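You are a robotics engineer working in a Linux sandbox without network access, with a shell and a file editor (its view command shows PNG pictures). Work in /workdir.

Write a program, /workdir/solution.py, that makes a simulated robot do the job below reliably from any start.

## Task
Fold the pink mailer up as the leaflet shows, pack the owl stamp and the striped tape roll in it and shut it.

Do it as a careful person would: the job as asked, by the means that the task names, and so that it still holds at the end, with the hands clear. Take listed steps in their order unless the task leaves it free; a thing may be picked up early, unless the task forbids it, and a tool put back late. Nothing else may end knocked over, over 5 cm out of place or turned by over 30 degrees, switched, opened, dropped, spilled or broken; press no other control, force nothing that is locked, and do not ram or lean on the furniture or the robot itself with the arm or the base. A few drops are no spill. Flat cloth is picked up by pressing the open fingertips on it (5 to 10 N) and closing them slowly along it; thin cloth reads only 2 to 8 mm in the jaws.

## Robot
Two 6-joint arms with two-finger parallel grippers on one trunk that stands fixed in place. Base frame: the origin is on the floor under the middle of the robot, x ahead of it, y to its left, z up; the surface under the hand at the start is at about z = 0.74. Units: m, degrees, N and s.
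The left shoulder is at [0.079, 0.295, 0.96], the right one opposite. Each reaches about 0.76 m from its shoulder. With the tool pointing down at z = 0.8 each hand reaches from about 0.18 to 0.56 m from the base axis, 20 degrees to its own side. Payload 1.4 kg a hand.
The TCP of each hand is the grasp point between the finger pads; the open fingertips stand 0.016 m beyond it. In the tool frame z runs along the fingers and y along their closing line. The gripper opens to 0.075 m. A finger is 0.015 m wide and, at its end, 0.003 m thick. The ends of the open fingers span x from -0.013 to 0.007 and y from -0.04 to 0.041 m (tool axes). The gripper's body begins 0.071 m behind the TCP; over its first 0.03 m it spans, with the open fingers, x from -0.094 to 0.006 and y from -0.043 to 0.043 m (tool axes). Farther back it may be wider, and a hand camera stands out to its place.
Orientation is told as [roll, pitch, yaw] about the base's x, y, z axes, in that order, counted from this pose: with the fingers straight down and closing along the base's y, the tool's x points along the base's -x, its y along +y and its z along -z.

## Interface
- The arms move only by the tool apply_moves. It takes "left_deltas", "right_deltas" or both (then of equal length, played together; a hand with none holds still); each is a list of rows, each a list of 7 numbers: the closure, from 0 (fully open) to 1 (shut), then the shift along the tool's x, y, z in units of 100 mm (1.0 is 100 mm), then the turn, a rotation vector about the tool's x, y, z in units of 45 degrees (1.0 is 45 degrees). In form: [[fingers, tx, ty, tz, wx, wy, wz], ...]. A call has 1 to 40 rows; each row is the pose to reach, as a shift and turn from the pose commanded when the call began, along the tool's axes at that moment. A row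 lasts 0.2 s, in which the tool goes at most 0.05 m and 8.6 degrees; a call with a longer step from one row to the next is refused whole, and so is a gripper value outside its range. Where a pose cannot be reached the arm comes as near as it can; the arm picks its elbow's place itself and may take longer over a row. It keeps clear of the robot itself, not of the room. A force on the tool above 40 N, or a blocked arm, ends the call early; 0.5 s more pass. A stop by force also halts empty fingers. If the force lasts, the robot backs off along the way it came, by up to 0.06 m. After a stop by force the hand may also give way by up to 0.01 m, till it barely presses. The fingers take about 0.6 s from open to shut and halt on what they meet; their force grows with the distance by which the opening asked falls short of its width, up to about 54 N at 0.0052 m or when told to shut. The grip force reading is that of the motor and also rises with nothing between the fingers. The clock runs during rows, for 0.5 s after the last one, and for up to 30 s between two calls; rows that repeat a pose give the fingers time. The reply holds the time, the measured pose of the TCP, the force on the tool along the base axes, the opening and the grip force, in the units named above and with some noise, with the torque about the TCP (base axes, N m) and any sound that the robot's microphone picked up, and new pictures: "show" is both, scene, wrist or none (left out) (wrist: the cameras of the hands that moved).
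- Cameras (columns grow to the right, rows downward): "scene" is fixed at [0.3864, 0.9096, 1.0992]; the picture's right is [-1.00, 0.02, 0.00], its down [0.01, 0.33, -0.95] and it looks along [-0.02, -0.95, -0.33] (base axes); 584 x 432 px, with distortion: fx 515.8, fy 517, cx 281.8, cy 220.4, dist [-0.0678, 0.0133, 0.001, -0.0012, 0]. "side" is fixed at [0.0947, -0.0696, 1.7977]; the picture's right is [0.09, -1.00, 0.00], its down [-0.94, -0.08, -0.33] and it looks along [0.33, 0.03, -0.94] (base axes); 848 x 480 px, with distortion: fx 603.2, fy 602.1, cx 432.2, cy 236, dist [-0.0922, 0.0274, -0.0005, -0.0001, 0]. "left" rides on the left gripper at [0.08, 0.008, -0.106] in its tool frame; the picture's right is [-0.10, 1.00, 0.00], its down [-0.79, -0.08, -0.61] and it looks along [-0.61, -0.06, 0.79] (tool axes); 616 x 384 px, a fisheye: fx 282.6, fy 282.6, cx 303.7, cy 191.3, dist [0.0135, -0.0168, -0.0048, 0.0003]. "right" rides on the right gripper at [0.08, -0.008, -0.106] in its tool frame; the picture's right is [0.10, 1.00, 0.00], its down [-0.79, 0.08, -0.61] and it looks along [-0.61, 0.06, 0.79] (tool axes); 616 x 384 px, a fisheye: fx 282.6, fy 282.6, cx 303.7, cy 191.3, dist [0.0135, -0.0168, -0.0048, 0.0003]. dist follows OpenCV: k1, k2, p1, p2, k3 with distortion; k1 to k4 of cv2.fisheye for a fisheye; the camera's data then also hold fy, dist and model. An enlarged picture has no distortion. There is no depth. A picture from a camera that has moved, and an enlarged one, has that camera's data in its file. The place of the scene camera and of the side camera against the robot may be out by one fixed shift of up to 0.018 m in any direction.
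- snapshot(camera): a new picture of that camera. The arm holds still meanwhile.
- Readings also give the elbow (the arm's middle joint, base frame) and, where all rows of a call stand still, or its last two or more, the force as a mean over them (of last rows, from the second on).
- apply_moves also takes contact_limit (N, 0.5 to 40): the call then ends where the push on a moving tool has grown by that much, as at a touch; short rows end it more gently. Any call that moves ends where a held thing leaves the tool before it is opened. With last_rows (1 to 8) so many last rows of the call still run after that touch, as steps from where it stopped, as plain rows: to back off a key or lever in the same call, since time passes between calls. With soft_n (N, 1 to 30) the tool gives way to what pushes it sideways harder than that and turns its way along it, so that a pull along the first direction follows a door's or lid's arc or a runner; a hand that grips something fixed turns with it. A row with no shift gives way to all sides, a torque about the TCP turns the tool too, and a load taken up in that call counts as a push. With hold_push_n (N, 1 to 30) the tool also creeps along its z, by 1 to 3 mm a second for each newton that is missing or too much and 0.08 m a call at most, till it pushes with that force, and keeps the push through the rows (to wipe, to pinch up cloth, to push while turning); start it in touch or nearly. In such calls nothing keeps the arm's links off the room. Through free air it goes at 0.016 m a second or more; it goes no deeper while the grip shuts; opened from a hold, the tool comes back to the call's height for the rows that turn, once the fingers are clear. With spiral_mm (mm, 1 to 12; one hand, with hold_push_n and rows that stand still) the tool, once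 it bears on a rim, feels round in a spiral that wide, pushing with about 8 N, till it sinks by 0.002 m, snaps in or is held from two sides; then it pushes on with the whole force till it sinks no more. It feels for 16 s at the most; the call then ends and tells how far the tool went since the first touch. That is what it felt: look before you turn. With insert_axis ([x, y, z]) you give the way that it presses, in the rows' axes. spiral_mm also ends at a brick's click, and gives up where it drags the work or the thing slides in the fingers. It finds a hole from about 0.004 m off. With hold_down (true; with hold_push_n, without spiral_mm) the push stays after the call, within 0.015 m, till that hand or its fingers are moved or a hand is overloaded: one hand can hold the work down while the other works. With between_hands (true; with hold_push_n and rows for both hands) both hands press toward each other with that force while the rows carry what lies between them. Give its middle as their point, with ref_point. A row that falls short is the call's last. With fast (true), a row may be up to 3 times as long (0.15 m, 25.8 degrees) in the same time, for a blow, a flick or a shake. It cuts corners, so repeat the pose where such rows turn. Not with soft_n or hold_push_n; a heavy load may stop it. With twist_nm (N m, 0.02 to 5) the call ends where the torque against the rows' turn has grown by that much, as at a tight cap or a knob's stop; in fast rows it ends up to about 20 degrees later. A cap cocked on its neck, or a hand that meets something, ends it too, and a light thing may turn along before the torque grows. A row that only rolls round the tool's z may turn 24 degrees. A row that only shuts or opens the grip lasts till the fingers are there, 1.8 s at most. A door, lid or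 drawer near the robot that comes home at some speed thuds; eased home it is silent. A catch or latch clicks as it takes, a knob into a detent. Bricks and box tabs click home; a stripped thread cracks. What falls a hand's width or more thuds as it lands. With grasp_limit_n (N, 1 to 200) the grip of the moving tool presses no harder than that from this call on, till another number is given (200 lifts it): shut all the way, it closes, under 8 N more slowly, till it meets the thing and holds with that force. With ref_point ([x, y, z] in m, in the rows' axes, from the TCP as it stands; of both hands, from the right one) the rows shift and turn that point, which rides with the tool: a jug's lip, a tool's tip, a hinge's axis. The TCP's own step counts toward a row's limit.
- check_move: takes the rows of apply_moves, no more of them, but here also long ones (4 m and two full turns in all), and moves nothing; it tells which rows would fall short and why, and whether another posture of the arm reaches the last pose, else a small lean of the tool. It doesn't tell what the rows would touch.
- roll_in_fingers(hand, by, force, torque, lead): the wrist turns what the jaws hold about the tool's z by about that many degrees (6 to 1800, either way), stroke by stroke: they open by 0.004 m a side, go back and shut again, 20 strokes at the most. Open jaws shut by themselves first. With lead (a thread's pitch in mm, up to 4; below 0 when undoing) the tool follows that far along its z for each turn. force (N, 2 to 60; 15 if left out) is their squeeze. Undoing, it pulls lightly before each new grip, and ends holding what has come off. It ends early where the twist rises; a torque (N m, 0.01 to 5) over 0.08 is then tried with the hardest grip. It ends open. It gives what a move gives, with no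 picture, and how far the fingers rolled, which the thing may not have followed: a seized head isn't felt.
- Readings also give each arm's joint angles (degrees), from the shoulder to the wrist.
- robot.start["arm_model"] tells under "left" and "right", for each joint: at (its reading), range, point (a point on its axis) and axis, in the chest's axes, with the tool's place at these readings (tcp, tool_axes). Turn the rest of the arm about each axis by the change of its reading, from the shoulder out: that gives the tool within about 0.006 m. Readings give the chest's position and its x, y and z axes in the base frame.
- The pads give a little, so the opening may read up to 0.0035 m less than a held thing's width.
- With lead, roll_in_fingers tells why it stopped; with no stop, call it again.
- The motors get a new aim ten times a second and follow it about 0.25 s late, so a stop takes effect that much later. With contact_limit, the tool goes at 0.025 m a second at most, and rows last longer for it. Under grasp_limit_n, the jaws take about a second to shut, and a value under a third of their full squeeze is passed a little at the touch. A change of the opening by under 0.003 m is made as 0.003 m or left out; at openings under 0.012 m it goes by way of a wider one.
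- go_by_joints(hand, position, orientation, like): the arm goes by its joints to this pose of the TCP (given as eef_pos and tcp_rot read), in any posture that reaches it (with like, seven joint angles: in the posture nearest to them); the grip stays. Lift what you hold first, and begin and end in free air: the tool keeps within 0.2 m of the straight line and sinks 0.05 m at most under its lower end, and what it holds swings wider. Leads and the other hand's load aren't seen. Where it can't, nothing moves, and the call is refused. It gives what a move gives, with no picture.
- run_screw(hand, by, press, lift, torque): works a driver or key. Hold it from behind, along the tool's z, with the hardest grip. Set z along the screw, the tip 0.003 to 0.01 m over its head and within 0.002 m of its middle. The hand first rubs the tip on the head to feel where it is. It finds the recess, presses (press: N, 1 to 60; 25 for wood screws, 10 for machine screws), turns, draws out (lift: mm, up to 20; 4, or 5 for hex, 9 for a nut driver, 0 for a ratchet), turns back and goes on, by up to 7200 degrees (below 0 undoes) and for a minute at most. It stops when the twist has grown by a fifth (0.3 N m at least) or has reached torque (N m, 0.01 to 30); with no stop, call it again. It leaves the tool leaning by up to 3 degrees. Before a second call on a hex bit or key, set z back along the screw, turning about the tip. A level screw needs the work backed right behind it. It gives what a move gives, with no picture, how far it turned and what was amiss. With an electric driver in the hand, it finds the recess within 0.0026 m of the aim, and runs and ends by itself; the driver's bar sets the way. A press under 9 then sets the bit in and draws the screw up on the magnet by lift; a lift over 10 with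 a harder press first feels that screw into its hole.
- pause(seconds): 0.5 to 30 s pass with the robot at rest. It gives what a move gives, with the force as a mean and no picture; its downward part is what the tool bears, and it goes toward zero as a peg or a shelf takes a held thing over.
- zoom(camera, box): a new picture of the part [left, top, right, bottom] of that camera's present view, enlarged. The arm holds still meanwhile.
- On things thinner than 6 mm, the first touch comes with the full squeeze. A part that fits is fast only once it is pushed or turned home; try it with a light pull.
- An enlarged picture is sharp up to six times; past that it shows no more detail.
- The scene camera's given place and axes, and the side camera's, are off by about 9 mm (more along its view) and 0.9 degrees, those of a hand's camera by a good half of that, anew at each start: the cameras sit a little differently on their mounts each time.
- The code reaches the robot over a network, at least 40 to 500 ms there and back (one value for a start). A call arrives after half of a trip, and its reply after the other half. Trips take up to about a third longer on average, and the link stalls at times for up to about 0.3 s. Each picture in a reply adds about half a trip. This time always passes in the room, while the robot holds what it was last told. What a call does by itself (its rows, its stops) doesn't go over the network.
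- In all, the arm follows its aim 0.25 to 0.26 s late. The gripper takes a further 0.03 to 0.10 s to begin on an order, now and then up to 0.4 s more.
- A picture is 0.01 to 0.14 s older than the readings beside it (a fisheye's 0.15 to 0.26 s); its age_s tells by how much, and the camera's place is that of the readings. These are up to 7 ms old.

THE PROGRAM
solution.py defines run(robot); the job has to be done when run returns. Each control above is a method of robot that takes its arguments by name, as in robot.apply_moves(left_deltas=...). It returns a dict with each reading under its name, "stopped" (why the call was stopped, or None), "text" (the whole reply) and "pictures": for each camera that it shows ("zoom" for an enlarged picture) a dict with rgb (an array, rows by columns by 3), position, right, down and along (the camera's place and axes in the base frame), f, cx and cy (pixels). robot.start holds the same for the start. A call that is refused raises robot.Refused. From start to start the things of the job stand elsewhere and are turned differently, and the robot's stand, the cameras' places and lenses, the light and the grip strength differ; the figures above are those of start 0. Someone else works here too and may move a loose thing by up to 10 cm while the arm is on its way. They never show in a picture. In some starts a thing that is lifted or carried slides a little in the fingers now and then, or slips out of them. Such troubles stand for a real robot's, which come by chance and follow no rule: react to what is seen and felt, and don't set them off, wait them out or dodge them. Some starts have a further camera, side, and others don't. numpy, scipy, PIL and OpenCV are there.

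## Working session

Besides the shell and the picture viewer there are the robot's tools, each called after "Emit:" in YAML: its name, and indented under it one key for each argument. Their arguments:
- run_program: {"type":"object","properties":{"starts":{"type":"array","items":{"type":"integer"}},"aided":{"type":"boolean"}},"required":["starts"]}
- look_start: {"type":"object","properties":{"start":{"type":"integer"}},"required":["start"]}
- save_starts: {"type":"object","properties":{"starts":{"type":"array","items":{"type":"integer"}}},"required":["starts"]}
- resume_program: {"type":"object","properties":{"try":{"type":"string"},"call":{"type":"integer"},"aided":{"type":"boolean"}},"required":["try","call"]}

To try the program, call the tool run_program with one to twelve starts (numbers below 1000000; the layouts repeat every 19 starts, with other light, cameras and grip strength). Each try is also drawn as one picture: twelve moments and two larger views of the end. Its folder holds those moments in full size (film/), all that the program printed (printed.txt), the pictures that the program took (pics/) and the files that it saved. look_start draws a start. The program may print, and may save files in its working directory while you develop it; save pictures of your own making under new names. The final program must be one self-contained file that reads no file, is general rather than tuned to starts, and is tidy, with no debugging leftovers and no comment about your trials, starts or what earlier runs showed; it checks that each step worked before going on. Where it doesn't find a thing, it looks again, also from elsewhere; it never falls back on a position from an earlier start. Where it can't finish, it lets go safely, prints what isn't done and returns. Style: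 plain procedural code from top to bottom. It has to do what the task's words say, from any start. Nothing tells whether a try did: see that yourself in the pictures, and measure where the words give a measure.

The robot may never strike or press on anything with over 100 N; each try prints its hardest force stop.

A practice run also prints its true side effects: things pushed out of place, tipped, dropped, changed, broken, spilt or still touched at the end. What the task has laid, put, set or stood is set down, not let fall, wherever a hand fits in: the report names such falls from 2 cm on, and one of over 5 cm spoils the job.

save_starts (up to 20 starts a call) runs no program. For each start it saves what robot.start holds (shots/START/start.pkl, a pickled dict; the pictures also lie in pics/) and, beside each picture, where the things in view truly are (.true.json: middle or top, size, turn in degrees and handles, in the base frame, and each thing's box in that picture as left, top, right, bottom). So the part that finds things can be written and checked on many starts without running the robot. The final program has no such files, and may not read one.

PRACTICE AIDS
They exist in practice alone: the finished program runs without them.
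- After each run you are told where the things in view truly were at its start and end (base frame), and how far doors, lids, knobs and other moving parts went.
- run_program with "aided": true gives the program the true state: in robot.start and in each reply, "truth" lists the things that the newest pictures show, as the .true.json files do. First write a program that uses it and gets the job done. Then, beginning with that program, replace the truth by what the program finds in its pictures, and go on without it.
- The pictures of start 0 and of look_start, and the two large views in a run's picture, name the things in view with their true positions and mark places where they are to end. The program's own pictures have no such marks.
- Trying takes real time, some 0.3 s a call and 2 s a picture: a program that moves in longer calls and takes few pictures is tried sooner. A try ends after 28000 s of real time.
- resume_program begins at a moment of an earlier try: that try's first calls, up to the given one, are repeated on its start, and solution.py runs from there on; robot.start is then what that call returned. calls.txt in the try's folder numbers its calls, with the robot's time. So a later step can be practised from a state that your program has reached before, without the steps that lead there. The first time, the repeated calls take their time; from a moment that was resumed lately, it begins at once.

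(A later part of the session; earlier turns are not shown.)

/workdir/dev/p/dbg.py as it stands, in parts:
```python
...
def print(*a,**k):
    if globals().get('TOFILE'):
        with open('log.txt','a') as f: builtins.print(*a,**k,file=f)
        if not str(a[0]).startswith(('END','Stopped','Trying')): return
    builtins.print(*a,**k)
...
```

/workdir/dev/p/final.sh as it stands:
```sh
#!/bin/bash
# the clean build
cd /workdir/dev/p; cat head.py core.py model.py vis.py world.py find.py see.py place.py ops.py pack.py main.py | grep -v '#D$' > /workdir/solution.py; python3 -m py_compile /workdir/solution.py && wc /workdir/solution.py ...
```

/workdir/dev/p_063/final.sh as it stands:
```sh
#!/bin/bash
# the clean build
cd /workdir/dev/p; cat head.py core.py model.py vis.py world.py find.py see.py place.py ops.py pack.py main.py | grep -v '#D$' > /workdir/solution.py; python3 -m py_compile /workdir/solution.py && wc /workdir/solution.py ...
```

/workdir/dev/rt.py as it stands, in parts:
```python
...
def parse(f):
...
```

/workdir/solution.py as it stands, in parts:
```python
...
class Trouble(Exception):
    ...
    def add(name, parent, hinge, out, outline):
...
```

```bash
cd /workdir/dev/p; cat head.py model.py world.py see.py
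```

```text
"""Folds the pink mailer as its leaflet shows, packs the owl stamp and the tape roll in it and shuts it.

A hinged model of the blank is fitted to the edges in the pictures. The fit gives the mailer's place, its folds and the
arms' joint errors. Each fold is a list of waypoints in the mailer's frame, with the forces that the soft arms are to give;
the hands' ways are chosen by the room that they leave, and the mailer is slid elsewhere where there is too little.
Each step is checked, and tried again if it has not worked.
"""


# ---------------------------------------------------------------- the mailer

HALF = 0.0015


def make_panels():
    """The blank's panels as it lies flat: u to the right, v toward the lid, from the middle of the base."""
    panels = {}

    def add(name, parent, hinge, out, outline):
        outline, out = np.array(outline) / 1000, np.asarray(out, float)
        if cv2.contourArea(outline.astype(np.float32), True) < 0:
            outline = outline[::-1]
        hull = cv2.convexHull(outline.astype(np.float32))[:, 0].astype(float)
        normals = np.array([unit([e[1], -e[0]]) for e in np.roll(hull, -1, 0) - hull])
        grid = np.stack(np.meshgrid(*[np.linspace(a, b, 2 + int((b - a) / 0.009)) for a, b in zip(hull.min(0), hull.max(0))]), -1).reshape(-1, 2)
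        limits, reach = np.sum(hull * normals, 1), outline @ out[:2] - hinge / 1000
        dots = np.r_[grid[(grid @ normals.T - limits).max(1) < 1e-4], hull]
        rim = np.linspace(outline, np.roll(outline, -1, 0), 3, endpoint=False, axis=1).reshape(-1, 2)
        panels[name] = SimpleNamespace(parent=parent, hinge=out * hinge / 1000 + HALF * UP, out=out, axis=np.cross(out, UP),
                                       length=reach.max(), width=np.ptp(outline[reach < 1e-4] @ out[1::-1]), outline=outline, normals=normals, limits=limits,
                                       rim=np.c_[rim, np.full(len(rim), HALF)], dots=np.c_[dots, np.full(len(dots), HALF)],
                                       chain=panels[parent].chain + [name] if parent else [])

    def mirrored(half):
        return half + [(-u, v) for u, v in half[::-1]]

    add('base', None, 0, V, mirrored([(88.3, -51.6), (88.3, 51.6)]))
    add('front wall', 'base', 51.6, -V, mirrored([(4, -104.5), (8.5, -108), (10.5, -114.3), (85, -114.3), (85, -51.6)]))
    add('back wall', 'base', 51.6, V, mirrored([(85, 51.6), (85, 114.5)]))
    add('lid', 'back wall', 114.5, V, mirrored([(76.5, 114.5), (76.5, 213.5)]))
    add('tuck flap', 'lid', 213.5, V, mirrored([(72.5, 213.5), (72.5, 249), (70.8, 257), (66, 264), (59, 268.7), (51, 270.3)]))
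    ear = np.array([(85, 54.7), (128, 54.7), (131.7, 58.5), (131.7, 96.5), (107.5, 110.5), (85, 112)])
    wing = np.array([(76.5, 117), (85, 117.5), (95, 121), (104, 127), (112, 135), (120, 145), (130.5, 159), (130.5, 187.5), (76.5, 206.5)])
    for side, s in SIDE.items():
        def strip(near, wide, far, narrow):
            return [(s * near, -wide), (s * far, -narrow), (s * far, narrow), (s * near, wide)]
        add(side + ' front ear', 'front wall', 85, s * U, ear * [s, -1])
        add(side + ' back ear', 'back wall', 85, s * U, ear * [s, 1])
        add(side + ' outer wall', 'base', 88.3, s * U, strip(88.3, 52.7, 151.3, 52.7))
        add(side + ' wall top', side + ' outer wall', 151.3, s * U, strip(151.3, 48.9, 158, 48.7))
        add(side + ' inner wall', side + ' wall top', 158, s * U, strip(158, 48.7, 218.5, 45.7))
        add(side + ' lid wing', 'lid', 76.5, s * U, wing * [s, 1])
    return panels


def make_edges():
    """Points along the panels' edges, their directions, their panels and the crease that each lies on."""
    found = []
    for i, (name, p) in enumerate(PANELS.items()):
        for a, b in zip(p.outline, np.roll(p.outline, -1, 0)):
            n, along = max(1, int(np.linalg.norm(b - a) / 0.004)), np.r_[unit(b - a), 0]
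            for t in (np.arange(n) + 0.5) / n:
                x = np.r_[a + (b - a) * t, HALF]
                creases = [j for j, (other, q) in enumerate(PANELS.items())
                           if q.parent and name in (other, q.parent) and abs(along @ q.axis) > 0.99 and abs((x - q.hinge) @ q.out) < 1e-4]
                if abs(x[0]) < 0.218 or abs(x[1]) > 0.012:
                    found.append((x, along, i, creases[0] if creases else 0))
    return [np.array(column) for column in zip(*found)]


PANELS = make_panels()
HINGES = list(PANELS)[1:]
BACK_EARS, FRONT_EARS, INNER_WALLS, WINGS = [[side + k for side in SIDE] for k in (' back ear', ' front ear', ' inner wall', ' lid wing')]
MOVES_WITH = np.array([[k in p.chain for k in HINGES] for p in PANELS.values()])
EDGE_POINTS, EDGE_ALONG, EDGE_PANEL, EDGE_CREASE = make_edges()


def folded(name, angle):
    p = PANELS[name]
    R = rotv(p.axis * np.radians(angle))
    return T(p.hinge - R @ p.hinge, R)


def panel_frames(box, angles):
    frames = {'base': box}
    for name in HINGES:
        frames[name] = frames[PANELS[name].parent] @ folded(name, angles[name])
    return frames


def card_points(names, **angles):
    """Points on some panels, in the mailer's frame."""
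    frames = panel_frames(np.eye(4), {**S.angles, **angles})
    return np.concatenate([NOTHING] + [apply(frames[k], PANELS[k].dots) for k in names])


def carried(name):
    """A panel and those that hang on it."""
    return [k for k, p in PANELS.items() if name in p.chain]


def card_but(without=(), *more, **angles):
    return np.concatenate([card_points([k for k in PANELS if k not in without], **angles), *more])


def crease(name, at=0.):
    """A point on a flap's hinge, the way the flap points when unfolded, the way it rises and its axis, in the mailer's frame."""
    p = PANELS[name]
    M = panel_frames(np.eye(4), S.angles)[p.parent]
    return apply(M, p.hinge + at * np.abs(p.axis)), M[:3, :3] @ p.out, M[:3, 2], M[:3, :3] @ p.axis


# ---------------------------------------------------------------- keeping track

SLOTS = {name: slice(6 * i, 6 * i + 6) for i, name in enumerate(('box', 'left', 'right', 'scene', 'side'))}
FIRST_HINGE = 30
STATES = FIRST_HINGE + len(HINGES)
ROUGH = 50
FAINT = 4


def set_up(robot):
    """The filter holds the mailer's place and folds, the arms' joint offsets and the fixed cameras' errors."""
    S.robot, S.last = robot, robot.start
    read_arms(robot.start)
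    S.command = {h: reading(h) for h in HANDS}
    S.grip = {h: float(np.clip(1 - robot.start[h + '_opening'] / (2 * HALF_OPEN), 0, 1)) for h in HANDS}
    S.fixed = {k: pic for k, pic in robot.start['pictures'].items() if k not in HANDS}
    S.angles, S.offset = dict.fromkeys(HINGES, 0.), {k: np.zeros(6) for k in list(SLOTS)[1:]}
    S.box, S.holding, S.things = T([0.4, 0.1, TABLE], rot(UP, -90)), dict.fromkeys(HANDS), cKDTree(NOTHING)
    S.seen_at, S.trim = {h: joints(h) for h in HANDS}, {h: np.zeros(6) for h in HANDS}
    S.mount = {h: find_mount(h, robot.start) for h in HANDS}
    arm, camera = np.radians([0.8, 0.8, 0.8, 2.5, 2.5, 3.5]), np.repeat([0.012, np.radians(0.8)], 3)
    S.spread = np.diag(np.r_[0.02, 0.02, 0.002, 1e-4, 1e-4, 0.05, arm, arm, camera, camera, np.full(len(HINGES), 0.002)] ** 2)


def loosen(shift, turn):
    """The mailer may have slid by about this much, and the folds that are not locked may have given a little."""
    S.spread[[0, 1, 5], [0, 1, 5]] += np.array([shift, shift, np.radians(turn)]) ** 2
    for i, name in enumerate(HINGES, FIRST_HINGE):
        if abs(S.angles[name]) > 5 and ('lid' in name or name.split()[0] not in S.locked):
            S.spread[i, i] += np.radians(1.5) ** 2


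def expect(name, angle, spread):
    i = FIRST_HINGE + HINGES.index(name)
    S.spread[i, :] = S.spread[:, i] = 0
    S.spread[i, i], S.angles[name] = np.radians(spread) ** 2, float(angle)


def place_camera(view):
    if view.name in HANDS:
        camera = true_pose(view.name, view.reply) @ S.mount[view.name]
    else:
        camera = nudged(given_pose(view.pic), S.offset[view.name])
    view.camera = nudged(camera, view.error)


def view_of(name, pic, reply):
    arms = [balls(h, joints(h, reply) + S.offset[h], 1 - reply[h + '_opening'] / (2 * HALF_OPEN))[0] for h in HANDS]
    view = SimpleNamespace(name=name, pic=pic, reply=reply, features=features(pic), error=np.zeros(6), guess=None, arms=np.concatenate(arms))
    place_camera(view)
    return view


def picture(name, middle=(0, 0.02, 0.03), radius=0.2):
    """A new view; that of a fixed camera is enlarged round a point in the mailer's frame."""
    if name in HANDS:
        return view_of(name, note(S.robot.snapshot(camera=name))['pictures'][name], S.last)
    pic, point = S.fixed[name], apply(S.box, middle)
    size = np.array(pic['rgb'].shape[1::-1])
    half = np.minimum(pic['f'] * radius / np.linalg.norm(point - pic['position']) * size / size[1], size / 2)
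    centre = np.clip(project(pic, nudged(given_pose(pic), S.offset[name]), point)[0], half, size - half)
    return view_of(name, note(S.robot.zoom(camera=name, box=[int(x) for x in (*centre - half, *centre + half)]))['pictures']['zoom'], S.last)


def edge_rows(view, reach, columns, own):
    """The misfits of the mailer's edges in a view, and how they change with what the filter holds."""
    e = visible_edges(view, S.box, S.angles)
    if not len(e.points):
        return None
    scale = np.clip(np.median(np.linalg.norm(e.slopes, axis=(1, 2))) / 1800, 0.6, 2)
    if reach > ROUGH:
        offset, weight = np.sum((project(view.pic, S.box @ view.guess, e.points) - e.at) * e.normal, 1), np.full(len(e.at), 0.2)
    else:
        offset, weight = match_edges(view, e, max(3, int(reach * scale)), reach > 10)
    g, P = np.einsum('ni,nij->nj', e.normal, e.slopes), e.points
    J = np.zeros((len(P), columns))
    J[:, SLOTS['box']] = np.c_[g, np.cross(P - S.box[:3, 3], g)]
    J[:, own] = J[:, SLOTS[view.name]] = -np.c_[g, np.cross(P - view.camera[:3, 3], g)]
    if view.name in HANDS:
        _, axes, points = fk(view.name, joints(view.name, view.reply) + S.offset[view.name])
        J[:, SLOTS[view.name]] = np.array([-np.cross(P - p, g) @ a for a, p in zip(axes[0], points[0])]).T
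    for k, name in enumerate(HINGES):
        M, p = e.frames[name], PANELS[name]
        J[:, FIRST_HINGE + k] = MOVES_WITH[e.panel, k] * (np.cross(P - apply(M, p.hinge), g) @ M[:3, :3] @ p.axis)
    noise = np.hypot(0.6, np.linalg.norm(g, axis=1) * np.where(e.crease, 0.0012, 0.0005))
    return J, offset, weight, noise, np.maximum(noise * 1.5, reach * scale / 5)


def age_offsets(h):
    """An arm's joint offsets change as it moves."""
    moved, S.seen_at[h] = min(np.linalg.norm(joints(h) - S.seen_at[h]), 90), joints(h)
    S.spread[SLOTS[h], SLOTS[h]] += np.diag(np.radians(np.array([0.3, 0.5, 0.5, 1, 1, 1]) * (0.03 + moved / 150)) ** 2)


def observe(views, reaches):
    """One filter update from some views, with edges sought within ever fewer pixels."""
    n, own = STATES + 6 * len(views), [slice(STATES + 6 * j, STATES + 6 * j + 6) for j in range(len(views))]
    prior = np.diag(np.r_[np.zeros(STATES), np.tile(np.repeat([0.0003, 0.001], 3), len(views)) ** -2])
    prior[:STATES, :STATES] = np.linalg.inv(S.spread)
    x = np.zeros(n)
    for reach in reaches:
        rows = [r for r in (edge_rows(view, reach, n, slot) for view, slot in zip(views, own)) if r]
        if not rows:
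            return
        (J, offset, weight, noise, tolerance), dx = map(np.concatenate, zip(*rows)), np.zeros(n)
        for i in range(6):
            w = weight / (1 + ((offset - J @ dx) / (tolerance * max(1, 3 - i))) ** 2) ** 2 / noise ** 2 / 6
            information = J.T @ (J * w[:, None]) + prior
            dx = np.linalg.solve(information, J.T @ (w * offset) - prior @ x)
        x += dx
        S.box = nudged(S.box, dx)
        for name in S.offset:
            S.offset[name] = S.offset[name] + (np.degrees if name in HANDS else np.asarray)(dx[SLOTS[name]])
        for name, change in zip(HINGES, np.degrees(dx[FIRST_HINGE:])):
            S.angles[name] += change
        for view, slot in zip(views, own):
            view.error = view.error + dx[slot]
            place_camera(view)
    spread = np.linalg.inv(information)[:STATES, :STATES]
    S.spread = (spread + spread.T) / 2


def agreement(view, angles, name, rim):
    """How much of a flap's outline shows in a view if the folds stand at these angles; edges on the rim of the rest count for little."""
    e = visible_edges(view, S.box, angles, MOVES_WITH[:, HINGES.index(name)])
    if not len(e.points):
        return 0.
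    offset, weight = match_edges(view, e, 4)
    fit = weight * np.exp(-0.5 * (offset / 2.5) ** 2) * (1 - 0.8 * sample(rim, e.at[None])[0])
    return np.where(e.free, fit, 0.5 * fit - 0.1)[~e.crease].sum()


def silhouette(view, angles, names):
    """The pixels of a view that some panels cover."""
    frames, mask = panel_frames(S.box, angles), np.zeros(view.features.shape[:2], np.uint8)
    for name in names:
        cv2.fillPoly(mask, [project(view.pic, view.camera, apply(frames[name], PANELS[name].rim)).clip(-5000, 5000).round().astype(np.int32)], 1)
    return mask


def scan(views, name, candidates):
    """Finds which of some settings of a flap's folds shows best, by its outline and by the pink that it adds to the mailer's."""
    settings, edges, area = [{**S.angles, **angles} for angles in candidates], 0, 0
    for view in views:
        square_cm = (view.pic['f'] * 0.01 / np.linalg.norm(view.camera[:3, 3] - S.box[:3, 3] - 0.05 * UP)) ** 2
        rest = silhouette(view, S.angles, set(PANELS) - set(carried(name)))
        pink, rim = cue(view, 'pink') * (1 - rest) / square_cm, cv2.morphologyEx(rest, cv2.MORPH_GRADIENT, np.ones((9, 9), np.uint8))
        edges = edges + np.array([agreement(view, angles, name, rim) for angles in settings])
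        area = area + np.array([cv2.mean(pink * silhouette(view, angles, carried(name)))[0] * pink.size for angles in settings])
    expected = np.exp(-0.5 * np.array([sum((a - S.angles[k]) ** 2 for k, a in angles.items()) for angles in candidates]) / 10 ** 2)
    top = np.argmax(edges + area + 6 * expected)
    for k, angle in candidates[top].items():
        expect(k, angle if edges[top] > FAINT else S.angles[k], 3)
    S.seen = {**getattr(S, 'seen', {}), name: edges[top]}  #D


# ---------------------------------------------------------------- looking

FOLD_RANGES = {'back ear': (0, 120), 'front ear': (-50, 120), 'front wall': (0, 110), 'back wall': (0, 96), 'inner wall': (0, 40),
               'lid wing': (0, 120), 'tuck flap': (0, 100)}
NUDGED, MOVED = (0.03, 0.03, 8), (0.17, 0.17, 35)


def furnish(without=None):
    """Gathers points on the things that stand round the mailer."""
    S.things = cKDTree(np.concatenate([NOTHING, *[apply(flat_pose(*place), SHAPES[k].body) for k, place in S.places.items() if k != without]]))


def overview():
    """Whole pictures from all cameras, with the free hands out of the way."""
    for h in HANDS:
        if not S.holding[h]:
            park(h)
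    return [view_of(k, note(S.robot.snapshot(camera=k))['pictures'][k], S.last) for k in (*S.fixed, *HANDS)]


def glance(point, turn=0, hands=HANDS):
    """A view from a hand that is brought over a point in the mailer's frame; turn picks another side to look from."""
    def ways(yaw, lean):
        R = rot(UP, yaw) @ frame(-UP, U) @ rot(V, lean)
        return [way(point, R, 0., (0.01, 0, 0.15))], abs(lean) * 1e-4 + 0.004 * (1 - cs(yaw - turn)[0])
    found = best(S.box, [(options(ways, product(range(0, 360, 30), range(-30, 31, 15)), card_but(), hands=hands, least=0.025), None)])
    if found is None:
        raise Trouble('no place to look from')
    park(OTHER[found.worker.hand])
    travel(found.worker.hand, found.worker.ways[0])
    return picture(found.worker.hand)


def survey():
    """Finds the mailer and what stands round it, and sees that both hands' cameras have it in sight."""
    views = overview()
    for view in views:
        S.box = flat_pose(*locate([view], mailer_shape(), (0.4, 0.1, -90), (0.3, 0.4, 180), 20000)[0])
        found = take_in(views)
        if found:
            break
    else:
        raise Trouble('the mailer is not to be seen')
    S.edge = table_edge(found)
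    S.places['leaflet'], _ = locate(found, SHAPES['leaflet'], (0.7, 0.15, 0), (0.2, 0.35, 35), 20000)
    for h in set(HANDS) - {view.name for view in found}:
        with suppress(Trouble):
            found += take_in([glance(0.05 * UP, hands=[h])])
    find_tray(found)


def find_tray(views):
    known = 'tray' in S.places
    place, scores = locate(views, SHAPES['tray'], *((S.places['tray'], (0.11, 0.11, 30)) if known else ((0.42, -0.1, 0), (0.28, 0.32, 90))), 8000)
    print('   tray', np.round(place * [1000, 1000, 1]), scores.round(2), item_truth('tray'))  #D
    if scores.max() > 0.4 or not known:
        S.places['tray'] = place
    for name in ITEMS:
        if name not in S.packed:
            find_item(views, name, S.places['tray'], 0.16)
    furnish()
    show_places()  #D


def find_item(views, name, middle, span):
    """Looks for a thing round a place and tells whether it shows there."""
    places = [locate([view], SHAPES[name], middle, (span, span, 180), int(3000 + 3e5 * span ** 2)) for view in views]
    place, (score,) = max(places, key=lambda found: found[1][0])
    print('   item', name[:4], *['%s%s%.2f' % (v.name[0], np.round(p * [1000, 1000, 1]), s[0]) for v, (p, s) in zip(views, places)], item_truth(name))  #D
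    if score > 0.5:
        S.places[name] = place
    return score > 0.5


def outline_share(view, without=()):
    """How much of the mailer's outline shows where it is thought to be."""
    e = visible_edges(view, S.box, S.angles, ~np.isin(list(PANELS), without))
    if not len(e.points):
        return 0.
    clear = e.free & (sample(view.features, e.at[None])[0, :, 3] < 0.3)
    return (clear & (match_edges(view, e, 4, True)[1] > 0)).sum() / max(clear.sum(), 30)


def lock(view, without, span=None, least=0.6):
    """Tries a view by itself, after a search within a span if one is given; where the outline fits, notes how its camera stands."""
    before, reaches = deepcopy((S.box, S.angles, S.offset, S.spread)), (20, 14, 9, 6, 4, 3)
    if span:
        view.guess = np.linalg.inv(flat_pose(*locate([view], mailer_shape(without), flat_place(S.box), span, 5000)[0])) @ view.camera
        reaches = (200, 100, *reaches)
        loosen(0.05, 15)
    observe([view], reaches)
    view.share = outline_share(view, without)  #D
    view.guess = np.linalg.inv(S.box) @ view.camera if outline_share(view, without) > least else None
    (S.box, S.angles, S.offset, S.spread), view.error = before, np.zeros(6)
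    place_camera(view)
    return view.guess is not None


def likely_folds(name):
    """The angles at which a fold may be found; a side's three folds are sought together."""
    if 'outer wall' in name:
        tops = {rest: np.interp(rest, [30, 75, 115, 180], [0, 48, 48, 80]) for rest in range(12, 185, 6)}
        return [dict(zip(carried(name), (a, top, rest - top))) for a in range(2, 91, 4) for rest, top in tops.items() if rest < 40 + 1.7 * a]
    if name == 'lid':
        return [{name: a, 'tuck flap': b} for a in range(-9, 96, 4) for b in range(0, 115, 8) if a < 70 or b < 30 or 80 < b < 70 + 2.5 * (100 - a)]
    low, high = FOLD_RANGES[name.replace('left ', '').replace('right ', '')]
    return [{name: a} for a in range(low, high + 1, 2)]


def take_in(views, folds=()):
    """Brings the mailer's place and some of its folds up to date; gives the views in which it was found."""
    without = [k for name in folds for k in carried(name)]
    for h in {view.name for view in views} & set(HANDS):
        age_offsets(h)
    lost = [view for view in views if not lock(view, without)]
    if any([lock(view, without, NUDGED, 0.75) or lock(view, without, MOVED) for view in lost]):
        loosen(0.04, 10)
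    found, spread = [view for view in views if view.guess is not None], S.spread.copy()
    observe(found, (200, 100, 6, 4, 3))
    if found and folds:
        S.spread = spread
        for name in folds:
            scan(found, name, likely_folds(name))
        observe(found, (6, 4, 3))
    told(views, lost, folds)  #D
    return found


def look(*cameras, folds=()):
    return take_in([picture(name) for name in cameras], folds)


def check(h, *folds):
    """Sees where the mailer has got to and how some folds have set."""
    loosen(0.006, 2.5)
    if not look(h, *S.fixed, *([] if S.holding[OTHER[h]] else [OTHER[h]]), folds=folds):
        raise Trouble('the mailer is not to be seen')


def still_there(h):
    """Has a hand look at the mailer, and the other cameras too if it sees too little."""
    before = S.box
    if not (look(h) or look(*S.fixed, OTHER[h])) or apart(before, S.box)[0] > 0.015 or apart(before, S.box)[1] > 6:
        raise Trouble('the mailer is not where it was')


def approach(o):
    """Brings a hand to the first waypoint of an option, has it look from there and lays the waypoints out anew."""
    go_line(o)  #D
    S.tried.append(label(o.hand, o))
    if not S.holding[OTHER[o.hand]]:
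        park(OTHER[o.hand])
    travel(o.hand, o.ways[0])
    still_there(o.hand)
    o.ways = o.make(*o.choice)[0] or o.ways
    return o.hand, o.ways


def free_hands():
    """The working hand lets go and draws back, and then the holding one; a thing that is being carried is kept."""
    for h in sorted(HANDS, key=lambda h: bool(S.holding[h])):
        with suppress(Trouble, S.robot.Refused):
            if S.holding[h]:
                let_go(h)
        with suppress(Trouble, S.robot.Refused):
            if in_box(h)[2] < 0.25:
                draw_back(h, S.grip[h] if S.carrying == h else grip_for(S.last[h + '_opening'] + 0.014), 0.04, 0.035)
```

```bash
cd /workdir/dev/p; ./final.sh; grep -n '#D\|inject\|print(' /workdir/solution.py; python3 - <<'E'
import ast,builtins
src=open('/workdir/solution.py').read()
t=ast.parse(src)
defs={n.name for n in t.body if isinstance(n,(ast.FunctionDef,ast.ClassDef))}
import re
for d in sorted(defs):
    if len(re.findall(r'\b'+d+r'\b',src))<2: print('unused',d)
names=set()
for n in ast.walk(t):
    if isinstance(n,ast.Name) and isinstance(n.ctx,ast.Store): names.add(n.id)
    if isinstance(n,ast.arg): names.add(n.arg)
    if isinstance(n,(ast.FunctionDef,ast.ClassDef)): names.add(n.name)
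    if isinstance(n,ast.alias): names.add((n.asname or n.name).split('.')[0])
    if isinstance(n,ast.ExceptHandler) and n.name: names.add(n.name)
for n in ast.walk(t):
    if isinstance(n,ast.Name) and isinstance(n.ctx,ast.Load) and n.id not in names and not hasattr(builtins,n.id): print('undefined',n.id,n.lineno)
E
cp /workdir/solution.py /workdir/dev/solution_069.py; rm -rf /workdir/dev/p_069; cp -r /workdir/dev/p /workdir/dev/p_069; diff /workdir/dev/solution_063.py /workdir/solution.py | wc -l
```

```text
  2100  13743 100327 /workdir/solution.py
python3.13: No module named pyflakes
2049:            print('Trying again to %s: %s' % (what, trouble))
2094:        print('Stopped: %s. Still to do: %s.' % (trouble, ', '.join(step[0] for step in steps)))
unused run
144
```

Emit:
run_program:
  starts: [122,123,124,125,126,127,128,129,130,131,132,133]

```text
start 122: the program ran to its end; ended at 1505 s after 805 calls; force stops 0; side effects: none; picture: runs/069_start122/film.png
truly, at the start (base frame, m): pink mailer middle [0.391, 0.113, 0.741], turned -68.0 degrees; owl stamp middle [0.464, -0.299, 0.753], turned -38.0 degrees; pink mailer inside top [0.395, 0.114, 0.743], turned -68.0 degrees; striped tape roll middle [0.519, -0.239, 0.753], turned 137.0 degrees; pink mailer front wall middle [0.314, 0.082, 0.741], turned to 0.0 degrees (shut 90.0, open 0.0); pink mailer left front ear middle [0.276, 0.182, 0.741], turned to -0.0 degrees (shut 90.0, open 0.0); pink mailer right front ear middle [0.355, -0.017, 0.741], turned to -0.0 degrees (shut 90.0, open 0.0); pink mailer left outer wall middle [0.347, 0.224, 0.741], turned to -0.0 degrees (shut 90.0, open 0.0); pink mailer right outer wall middle [0.435, 0.001, 0.741], turned to -0.0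 degrees (shut 90.0, open 0.0); pink mailer back wall middle [0.468, 0.143, 0.741], turned to -0.0 degrees (shut 90.0, open 0.0); pink mailer left wall top middle [0.334, 0.257, 0.741], turned to -0.0 degrees (shut 90.0, open 0.0); pink mailer left back ear middle [0.427, 0.243, 0.741], turned to 0.0 degrees (shut 90.0, open 0.0); pink mailer right wall top middle [0.448, -0.031, 0.741], turned to -0.0 degrees (shut 90.0, open 0.0); pink mailer left inner wall middle [0.322, 0.288, 0.741], turned to -0.0 degrees (shut 90.0, open 0.0); pink mailer right back ear middle [0.507, 0.043, 0.741], turned to 0.0 degrees (shut 90.0, open 0.0); pink mailer right inner wall middle [0.461, -0.063, 0.741], turned to -0.0 degrees (shut 90.0, open 0.0)
truly, at the end (base frame, m): pink mailer middle [0.378, 0.125, 0.741], turned -88.0 degrees; owl stamp middle [0.381, 0.089, 0.752], turned 3.0 degrees; pink mailer inside top [0.382, 0.125, 0.743], turned -88.0 degrees; striped tape roll middle [0.378, 0.146, 0.752], turned -142.0 degrees; pink mailer left wall top middle [0.375, 0.21, 0.804], turned to 93.2 degrees (shut 90.0, open 0.0); pink mailer left outer wall middle [0.375, 0.213, 0.773], turned to 89.6 degrees (shut 90.0, open 0.0); pink mailer left lid wing middle [0.377, 0.201, 0.779], turned to 92.9 degrees (shut 90.0, open 0.0); pink mailer left inner wall middle [0.375, 0.206, 0.773], turned to 86.2 degrees (shut 90.0, open 0.0)
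truly, parts that move: pink mailer front wall turns from 90 (shut) to 0 (open) degrees: 0 at the start, 0 to 147.8 on the way, 89.2 at the end; pink mailer left front ear turns from 90 (shut) to 0 (open) degrees: -0 at the start, -31.4 to 172 on the way, 89.5 at the end; pink mailer right front ear turns from 90 (shut) to 0 (open) degrees: -0 at the start, -31.4 to 172 on the way, 89.4 at the end; pink mailer left outer wall turns from 90 (shut) to 0 (open) degrees: -0 at the start, -0.2 to 90.5 on the way, 89.6 at the end; pink mailer right outer wall turns from 90 (shut) to 0 (open) degrees: -0 at the start, -0.2 to 90.7 on the way, 89.6 at the end; pink mailer back wall turns from 90 (shut) to 0 (open) degrees: -0 at the start, -0.1 to 91.2 on the way, 91.2 at the end; pink mailer left wall top turns from 90 (shut) to 0 (open) degrees: -0 at the start, -0.7 to 99.2 on the way, 93.2 at the end; pink mailer left back ear turns from 90 (shut) to 0 (open) degrees: 0 at the start, 0 to 161.9 on the way, 89.5 at the end

start 123: the program ran to its end; ended at 1801 s after 911 calls; force stops 0; side effects: none; picture: runs/069_start123/film.png
truly, at the start (base frame, m): pink mailer middle [0.307, 0.123, 0.741], turned -111.0 degrees; owl stamp middle [0.277, -0.211, 0.753], turned -101.0 degrees; pink mailer inside top [0.311, 0.121, 0.743], turned -111.0 degrees; striped tape roll middle [0.356, -0.234, 0.753], turned 74.0 degrees; pink mailer left back ear middle [0.422, 0.193, 0.741], turned to 0.0 degrees (shut 90.0, open 0.0); pink mailer left outer wall middle [0.351, 0.234, 0.741], turned to -0.0 degrees (shut 90.0, open 0.0); pink mailer back wall middle [0.384, 0.092, 0.741], turned to -0.0 degrees (shut 90.0, open 0.0); pink mailer left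 wall top middle [0.363, 0.267, 0.741], turned to -0.0 degrees (shut 90.0, open 0.0); pink mailer left front ear middle [0.27, 0.252, 0.741], turned to -0.0 degrees (shut 90.0, open 0.0); pink mailer front wall middle [0.23, 0.153, 0.741], turned to 0.0 degrees (shut 90.0, open 0.0); pink mailer left lid wing middle [0.496, 0.156, 0.741], turned to 0.0 degrees (shut 90.0, open 0.0); pink mailer left inner wall middle [0.376, 0.298, 0.741], turned to -0.0 degrees (shut 90.0, open 0.0); pink mailer lid middle [0.46, 0.063, 0.741], turned to -0.0 degrees (shut 90.0, open 0.0); order tray middle [0.316, -0.222, 0.744], turned -106.0 degrees; pink mailer right back ear middle [0.344, -0.007, 0.741], turned to 0.0 degrees (shut 90.0, open 0.0); pink mailer right inner wall middle [0.238, -0.053, 0.741], turned to -0.0 degrees (shut 90.0, open 0.0)
truly, at the end (base frame, m): pink mailer middle [0.379, 0.141, 0.741], turned -92.0 degrees; owl stamp middle [0.379, 0.183, 0.752], turned -93.0 degrees; pink mailer inside top [0.383, 0.141, 0.743], turned -92.0 degrees; striped tape roll middle [0.38, 0.115, 0.752], turned 153.0 degrees; pink mailer left wall top middle [0.382, 0.226, 0.804], turned to 93.0 degrees (shut 90.0, open 0.0); pink mailer left outer wall middle [0.382, 0.23, 0.773], turned to 89.6 degrees (shut 90.0, open 0.0); pink mailer left lid wing middle [0.383, 0.217, 0.779], turned to 92.8 degrees (shut 90.0, open 0.0); pink mailer left inner wall middle [0.382, 0.222, 0.773], turned to 86.3 degrees (shut 90.0, open 0.0); order tray middle [0.316, -0.223, 0.744], turned -106.0 degrees; pink mailer lid middle [0.379, 0.141, 0.802], turned to 91.5 degrees (shut 90.0, open 0.0)
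truly, parts that move: pink mailer left back ear turns from 90 (shut) to 0 (open) degrees: 0 at the start, 0 to 162.4 on the way, 89.5 at the end; pink mailer left outer wall turns from 90 (shut) to 0 (open) degrees: -0 at the start, -0.2 to 90.5 on the way, 89.6 at the end; pink mailer back wall turns from 90 (shut) to 0 (open) degrees: -0 at the start, -0.2 to 91.2 on the way, 91.2 at the end; pink mailer left wall top turns from 90 (shut) to 0 (open) degrees: -0 at the start, -0.7 to 99.1 on the way, 93 at the end; pink mailer left front ear turns from 90 (shut) to 0 (open) degrees: -0 at the start, -58.2 to 172 on the way, 89.4 at the end; pink mailer front wall turns from 90 (shut) to 0 (open) degrees: 0 at the start, 0 to 154.8 on the way, 89.2 at the end; pink mailer left lid wing turns from 90 (shut) to 0 (open) degrees: 0 at the start, -1.3 to 172 on the way, 92.8 at the end; pink mailer left inner wall turns from 90 (shut) to 0 (open) degrees: -0 at the start, -0.5 to 103 on the way, 86.3 at the end

start 124: the program ran to its end; ended at 1660 s after 933 calls; force stops 0; side effects: none; picture: runs/069_start124/film.png
truly, at the start (base frame, m): pink mailer middle [0.347, 0.149, 0.741], turned -29.0 degrees; owl stamp middle [0.498, -0.149, 0.753], turned 78.0 degrees; pink mailer inside top [0.349, 0.153, 0.743], turned -29.0 degrees; striped tape roll middle [0.419, -0.125, 0.753], turned -107.0 degrees; pink mailer back wall middle [0.388, 0.221, 0.741], turned to -0.0 degrees (shut 90.0, open 0.0); pink mailer left back ear middle [0.293, 0.273, 0.741], turned to 0.0 degrees (shut 90.0, open 0.0); pink mailer right front ear middle [0.4, 0.025, 0.741], turned to -0.0 degrees (shut 90.0, open 0.0); order tray middle [0.46, -0.138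, 0.744], turned 73.0 degrees; pink mailer left outer wall middle [0.242, 0.208, 0.741], turned to -0.0 degrees (shut 90.0, open 0.0); pink mailer lid middle [0.428, 0.292, 0.741], turned to -0.0 degrees (shut 90.0, open 0.0); pink mailer front wall middle [0.306, 0.077, 0.741], turned to 0.0 degrees (shut 90.0, open 0.0); pink mailer right back ear middle [0.48, 0.167, 0.741], turned to 0.0 degrees (shut 90.0, open 0.0); pink mailer left wall top middle [0.212, 0.225, 0.741], turned to -0.0 degrees (shut 90.0, open 0.0); pink mailer left lid wing middle [0.34, 0.341, 0.741], turned to 0.0 degrees (shut 90.0, open 0.0); pink mailer right outer wall middle [0.451, 0.09, 0.741], turned to -0.0 degrees (shut 90.0, open 0.0); pink mailer left front ear middle [0.213, 0.131, 0.741], turned to -0.0 degrees (shut 90.0, open 0.0)
truly, at the end (base frame, m): pink mailer middle [0.395, 0.121, 0.741], turned -71.0 degrees; owl stamp middle [0.411, 0.087, 0.752], turned -160.0 degrees; pink mailer inside top [0.399, 0.122, 0.743], turned -71.0 degrees; striped tape roll middle [0.386, 0.142, 0.752], turned -13.0 degrees; pink mailer left wall top middle [0.368, 0.201, 0.805], turned to 90.2 degrees (shut 90.0, open 0.0); pink mailer left outer wall middle [0.367, 0.204, 0.773], turned to 89.6 degrees (shut 90.0, open 0.0); pink mailer left lid wing middle [0.372, 0.193, 0.779], turned to 92.1 degrees (shut 90.0, open 0.0); pink mailer left inner wall middle [0.369, 0.198, 0.774], turned to 89.2 degrees (shut 90.0, open 0.0); pink mailer lid middle [0.396, 0.121, 0.802], turned to 91.5 degrees (shut 90.0, open 0.0)
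truly, parts that move: pink mailer back wall turns from 90 (shut) to 0 (open) degrees: -0 at the start, -0.1 to 91.2 on the way, 91.2 at the end; pink mailer left back ear turns from 90 (shut) to 0 (open) degrees: 0 at the start, 0 to 165 on the way, 89.5 at the end; pink mailer right front ear turns from 90 (shut) to 0 (open) degrees: -0 at the start, -34.9 to 172 on the way, 89.5 at the end; pink mailer left outer wall turns from 90 (shut) to 0 (open) degrees: -0 at the start, -0.2 to 90.4 on the way, 89.6 at the end; pink mailer lid turns from 90 (shut) to 0 (open) degrees: -0 at the start, -1.3 to 91.5 on the way, 91.5 at the end; pink mailer front wall turns from 90 (shut) to 0 (open) degrees: 0 at the start, 0 to 148.6 on the way, 89.2 at the end; pink mailer right back ear turns from 90 (shut) to 0 (open) degrees: 0 at the start, 0 to 172 on the way, 89.5 at the end; pink mailer left wall top turns from 90 (shut) to 0 (open) degrees: -0 at the start, -0.7 to 99.2 on the way, 90.2 at the end

start 125: the program ran to its end; ended at 1510 s after 854 calls; force stops 0; side effects: none; picture: runs/069_start125/film.png
truly, at the start (base frame, m): pink mailer middle [0.326, 0.053, 0.741], turned -104.0 degrees; owl stamp middle [0.543, -0.182, 0.753], turned 129.0 degrees; pink mailer inside top [0.33, 0.052, 0.743], turned -104.0 degrees; striped tape roll middle [0.475, -0.227, 0.753], turned -56.0 degrees; pink mailer front wall middle [0.246, 0.073, 0.741], turned to 0.0 degrees (shut 90.0, open 0.0); pink mailer left outer wall middle [0.356, 0.169, 0.741], turned to -0.0 degrees (shut 90.0, open 0.0); pink mailer back wall middle [0.406, 0.032, 0.741], turned to -0.0 degrees (shut 90.0, open 0.0); pink mailer left front ear middle [0.274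, 0.177, 0.741], turned to -0.0 degrees (shut 90.0, open 0.0); pink mailer left back ear middle [0.432, 0.136, 0.741], turned to 0.0 degrees (shut 90.0, open 0.0); pink mailer left wall top middle [0.364, 0.203, 0.741], turned to -0.0 degrees (shut 90.0, open 0.0); pink mailer right outer wall middle [0.296, -0.064, 0.741], turned to -0.0 degrees (shut 90.0, open 0.0); pink mailer right front ear middle [0.22, -0.031, 0.741], turned to -0.0 degrees (shut 90.0, open 0.0); pink mailer left inner wall middle [0.373, 0.235, 0.741], turned to -0.0 degrees (shut 90.0, open 0.0); pink mailer right back ear middle [0.378, -0.072, 0.741], turned to 0.0 degrees (shut 90.0, open 0.0); pink mailer right inner wall middle [0.279, -0.13, 0.741], turned to -0.0 degrees (shut 90.0, open 0.0); pink mailer lid middle [0.485, 0.012, 0.741], turned to -0.0 degrees (shut 90.0, open 0.0)
truly, at the end (base frame, m): pink mailer middle [0.355, 0.11, 0.741], turned -71.0 degrees; owl stamp middle [0.37, 0.078, 0.752], turned -162.0 degrees; pink mailer inside top [0.359, 0.112, 0.743], turned -71.0 degrees; striped tape roll middle [0.346, 0.134, 0.752], turned 38.0 degrees; pink mailer left wall top middle [0.327, 0.191, 0.804], turned to 93.3 degrees (shut 90.0, open 0.0); pink mailer left outer wall middle [0.326, 0.194, 0.773], turned to 89.6 degrees (shut 90.0, open 0.0); pink mailer left lid wing middle [0.332, 0.183, 0.779], turned to 92.0 degrees (shut 90.0, open 0.0); pink mailer left inner wall middle [0.328, 0.187, 0.773], turned to 86.0 degrees (shut 90.0, open 0.0)
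truly, parts that move: pink mailer front wall turns from 90 (shut) to 0 (open) degrees: 0 at the start, 0 to 148 on the way, 89.2 at the end; pink mailer left outer wall turns from 90 (shut) to 0 (open) degrees: -0 at the start, -0.2 to 90.4 on the way, 89.6 at the end; pink mailer back wall turns from 90 (shut) to 0 (open) degrees: -0 at the start, -0.1 to 91.2 on the way, 91.2 at the end; pink mailer left front ear turns from 90 (shut) to 0 (open) degrees: -0 at the start, -32.2 to 172 on the way, 89.4 at the end; pink mailer left back ear turns from 90 (shut) to 0 (open) degrees: 0 at the start, 0 to 164.8 on the way, 89.5 at the end; pink mailer left wall top turns from 90 (shut) to 0 (open) degrees: -0 at the start, -1.3 to 99.1 on the way, 93.3 at the end; pink mailer right outer wall turns from 90 (shut) to 0 (open) degrees: -0 at the start, -0.2 to 90.4 on the way, 89.6 at the end; pink mailer right front ear turns from 90 (shut) to 0 (open) degrees: -0 at the start, -32.2 to 172 on the way, 89.5 at the end

start 126: the program ran to its end; ended at 1619 s after 912 calls; force stops 0; side effects: none; picture: runs/069_start126/film.png
truly, at the start (base frame, m): pink mailer middle [0.329, 0.221, 0.741], turned -109.0 degrees; owl stamp middle [0.546, -0.062, 0.753], turned 155.0 degrees; pink mailer inside top [0.333, 0.22, 0.743], turned -109.0 degrees; striped tape roll middle [0.505, -0.133, 0.753], turned -30.0 degrees; pink mailer front wall middle [0.251, 0.249, 0.741], turned to 0.0 degrees (shut 90.0, open 0.0); pink mailer back wall middle [0.408, 0.194, 0.741], turned to -0.0 degrees (shut 90.0, open 0.0); pink mailer left outer wall middle [0.369, 0.335, 0.741], turned to -0.0 degrees (shut 90.0, open 0.0); pink mailer left front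 ear middle [0.288, 0.35, 0.741], turned to -0.0 degrees (shut 90.0, open 0.0); pink mailer right outer wall middle [0.289, 0.108, 0.741], turned to -0.0 degrees (shut 90.0, open 0.0); pink mailer left back ear middle [0.442, 0.296, 0.741], turned to 0.0 degrees (shut 90.0, open 0.0); pink mailer right front ear middle [0.217, 0.147, 0.741], turned to -0.0 degrees (shut 90.0, open 0.0); pink mailer left wall top middle [0.381, 0.367, 0.741], turned to -0.0 degrees (shut 90.0, open 0.0); pink mailer right back ear middle [0.37, 0.093, 0.741], turned to 0.0 degrees (shut 90.0, open 0.0); pink mailer right inner wall middle [0.267, 0.043, 0.741], turned to -0.0 degrees (shut 90.0, open 0.0); pink mailer right wall top middle [0.278, 0.075, 0.741], turned to -0.0 degrees (shut 90.0, open 0.0); pink mailer left inner wall middle [0.392, 0.399, 0.741], turned to -0.0 degrees (shut 90.0, open 0.0)
truly, at the end (base frame, m): pink mailer middle [0.385, 0.141, 0.741], turned -76.0 degrees; owl stamp middle [0.398, 0.099, 0.752], turned -166.0 degrees; pink mailer inside top [0.389, 0.142, 0.743], turned -76.0 degrees; striped tape roll middle [0.375, 0.171, 0.752], turned 49.0 degrees; pink mailer left wall top middle [0.365, 0.224, 0.804], turned to 92.7 degrees (shut 90.0, open 0.0); pink mailer left outer wall middle [0.364, 0.227, 0.773], turned to 89.6 degrees (shut 90.0, open 0.0); pink mailer left lid wing middle [0.369, 0.215, 0.779], turned to 92.0 degrees (shut 90.0, open 0.0); pink mailer left inner wall middle [0.366, 0.22, 0.774], turned to 86.7 degrees (shut 90.0, open 0.0); pink mailer lid middle [0.386, 0.141, 0.802], turned to 91.4 degrees (shut 90.0, open 0.0)
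truly, parts that move: pink mailer front wall turns from 90 (shut) to 0 (open) degrees: 0 at the start, 0 to 150.6 on the way, 89.2 at the end; pink mailer back wall turns from 90 (shut) to 0 (open) degrees: -0 at the start, -0.1 to 91.2 on the way, 91.2 at the end; pink mailer left outer wall turns from 90 (shut) to 0 (open) degrees: -0 at the start, -0.2 to 90.4 on the way, 89.6 at the end; pink mailer left front ear turns from 90 (shut) to 0 (open) degrees: -0 at the start, -43.1 to 172 on the way, 89.4 at the end; pink mailer right outer wall turns from 90 (shut) to 0 (open) degrees: -0 at the start, -0.2 to 90.4 on the way, 89.6 at the end; pink mailer left back ear turns from 90 (shut) to 0 (open) degrees: 0 at the start, 0 to 166 on the way, 89.5 at the end; pink mailer right front ear turns from 90 (shut) to 0 (open) degrees: -0 at the start, -43.1 to 172 on the way, 89.5 at the end; pink mailer left wall top turns from 90 (shut) to 0 (open) degrees: -0 at the start, -0.8 to 99.1 on the way, 92.7 at the end
Trying again to pack the stamp and the tape: the owl stamp is out of reach

start 127: the program ran to its end; ended at 1387 s after 833 calls; force stops 0; side effects: none; picture: runs/069_start127/film.png
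truly, at the start (base frame, m): pink mailer middle [0.291, 0.225, 0.741], turned -147.0 degrees; owl stamp middle [0.365, -0.19, 0.753], turned -43.0 degrees; pink mailer inside top [0.293, 0.221, 0.743], turned -147.0 degrees; striped tape roll middle [0.426, -0.135, 0.753], turned 132.0 degrees; pink mailer back wall middle [0.337, 0.155, 0.741], turned to -0.0 degrees (shut 90.0, open 0.0); pink mailer left back ear middle [0.426, 0.215, 0.741], turned to 0.0 degrees (shut 90.0, open 0.0); pink mailer left outer wall middle [0.391, 0.29, 0.741], turned to -0.0 degrees (shut 90.0, open 0.0); pink mailer front wall middle [0.246, 0.294, 0.741], turned to 0.0 degrees (shut 90.0, open 0.0); pink mailer left wall top middle [0.421, 0.31, 0.741], turned to -0.0 degrees (shut 90.0, open 0.0); pink mailer lid middle [0.381, 0.087, 0.741], turned to -0.0 degrees (shut 90.0, open 0.0); pink mailer left front ear middle [0.336, 0.352, 0.741], turned to -0.0 degrees (shut 90.0, open 0.0); pink mailer left lid wing middle [0.465, 0.142, 0.741], turned to 0.0 degrees (shut 90.0, open 0.0); pink mailer right back ear middle [0.246, 0.097, 0.741], turned to 0.0 degrees (shut 90.0, open 0.0); pink mailer right outer wall middle [0.191, 0.159, 0.741], turned to -0.0 degrees (shut 90.0, open 0.0); pink mailer left inner wall middle [0.449, 0.328, 0.741], turned to -0.0 degrees (shut 90.0, open 0.0); pink mailer right front ear middle [0.156, 0.234, 0.741], turned to -0.0 degrees (shut 90.0, open 0.0)
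truly, at the end (base frame, m): pink mailer middle [0.37, 0.147, 0.741], turned -81.0 degrees; owl stamp middle [0.363, 0.194, 0.752], turned -82.0 degrees; pink mailer inside top [0.374, 0.148, 0.743], turned -81.0 degrees; striped tape roll middle [0.373, 0.127, 0.752], turned 50.0 degrees; pink mailer left wall top middle [0.356, 0.231, 0.804], turned to 91.3 degrees (shut 90.0, open 0.0); pink mailer left outer wall middle [0.356, 0.235, 0.773], turned to 89.6 degrees (shut 90.0, open 0.0); pink mailer left lid wing middle [0.359, 0.223, 0.779], turned to 92.3 degrees (shut 90.0, open 0.0); pink mailer left inner wall middle [0.357, 0.227, 0.774], turned to 88.1 degrees (shut 90.0, open 0.0); pink mailer lid middle [0.37, 0.147, 0.802], turned to 91.4 degrees (shut 90.0, open 0.0)
truly, parts that move: pink mailer back wall turns from 90 (shut) to 0 (open) degrees: -0 at the start, -0.1 to 91.2 on the way, 91.2 at the end; pink mailer left back ear turns from 90 (shut) to 0 (open) degrees: 0 at the start, 0 to 166.4 on the way, 89.5 at the end; pink mailer left outer wall turns from 90 (shut) to 0 (open) degrees: -0 at the start, -0.2 to 90.4 on the way, 89.6 at the end; pink mailer front wall turns from 90 (shut) to 0 (open) degrees: 0 at the start, 0 to 156.9 on the way, 89.2 at the end; pink mailer left wall top turns from 90 (shut) to 0 (open) degrees: -0 at the start, -0.6 to 99.2 on the way, 91.3 at the end; pink mailer lid turns from 90 (shut) to 0 (open) degrees: -0 at the start, -1.7 to 91.5 on the way, 91.4 at the end; pink mailer left front ear turns from 90 (shut) to 0 (open) degrees: -0 at the start, -65 to 172 on the way, 89.4 at the end; pink mailer left lid wing turns from 90 (shut) to 0 (open) degrees: 0 at the start, 0 to 172 on the way, 92.3 at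 the end

start 128: the program ran to its end; ended at 1328 s after 693 calls; force stops 0; side effects: craft tape is still touched; mailer front is still touched; mailer back is still touched; mailer lid is still touched; picture: runs/069_start128/film.png
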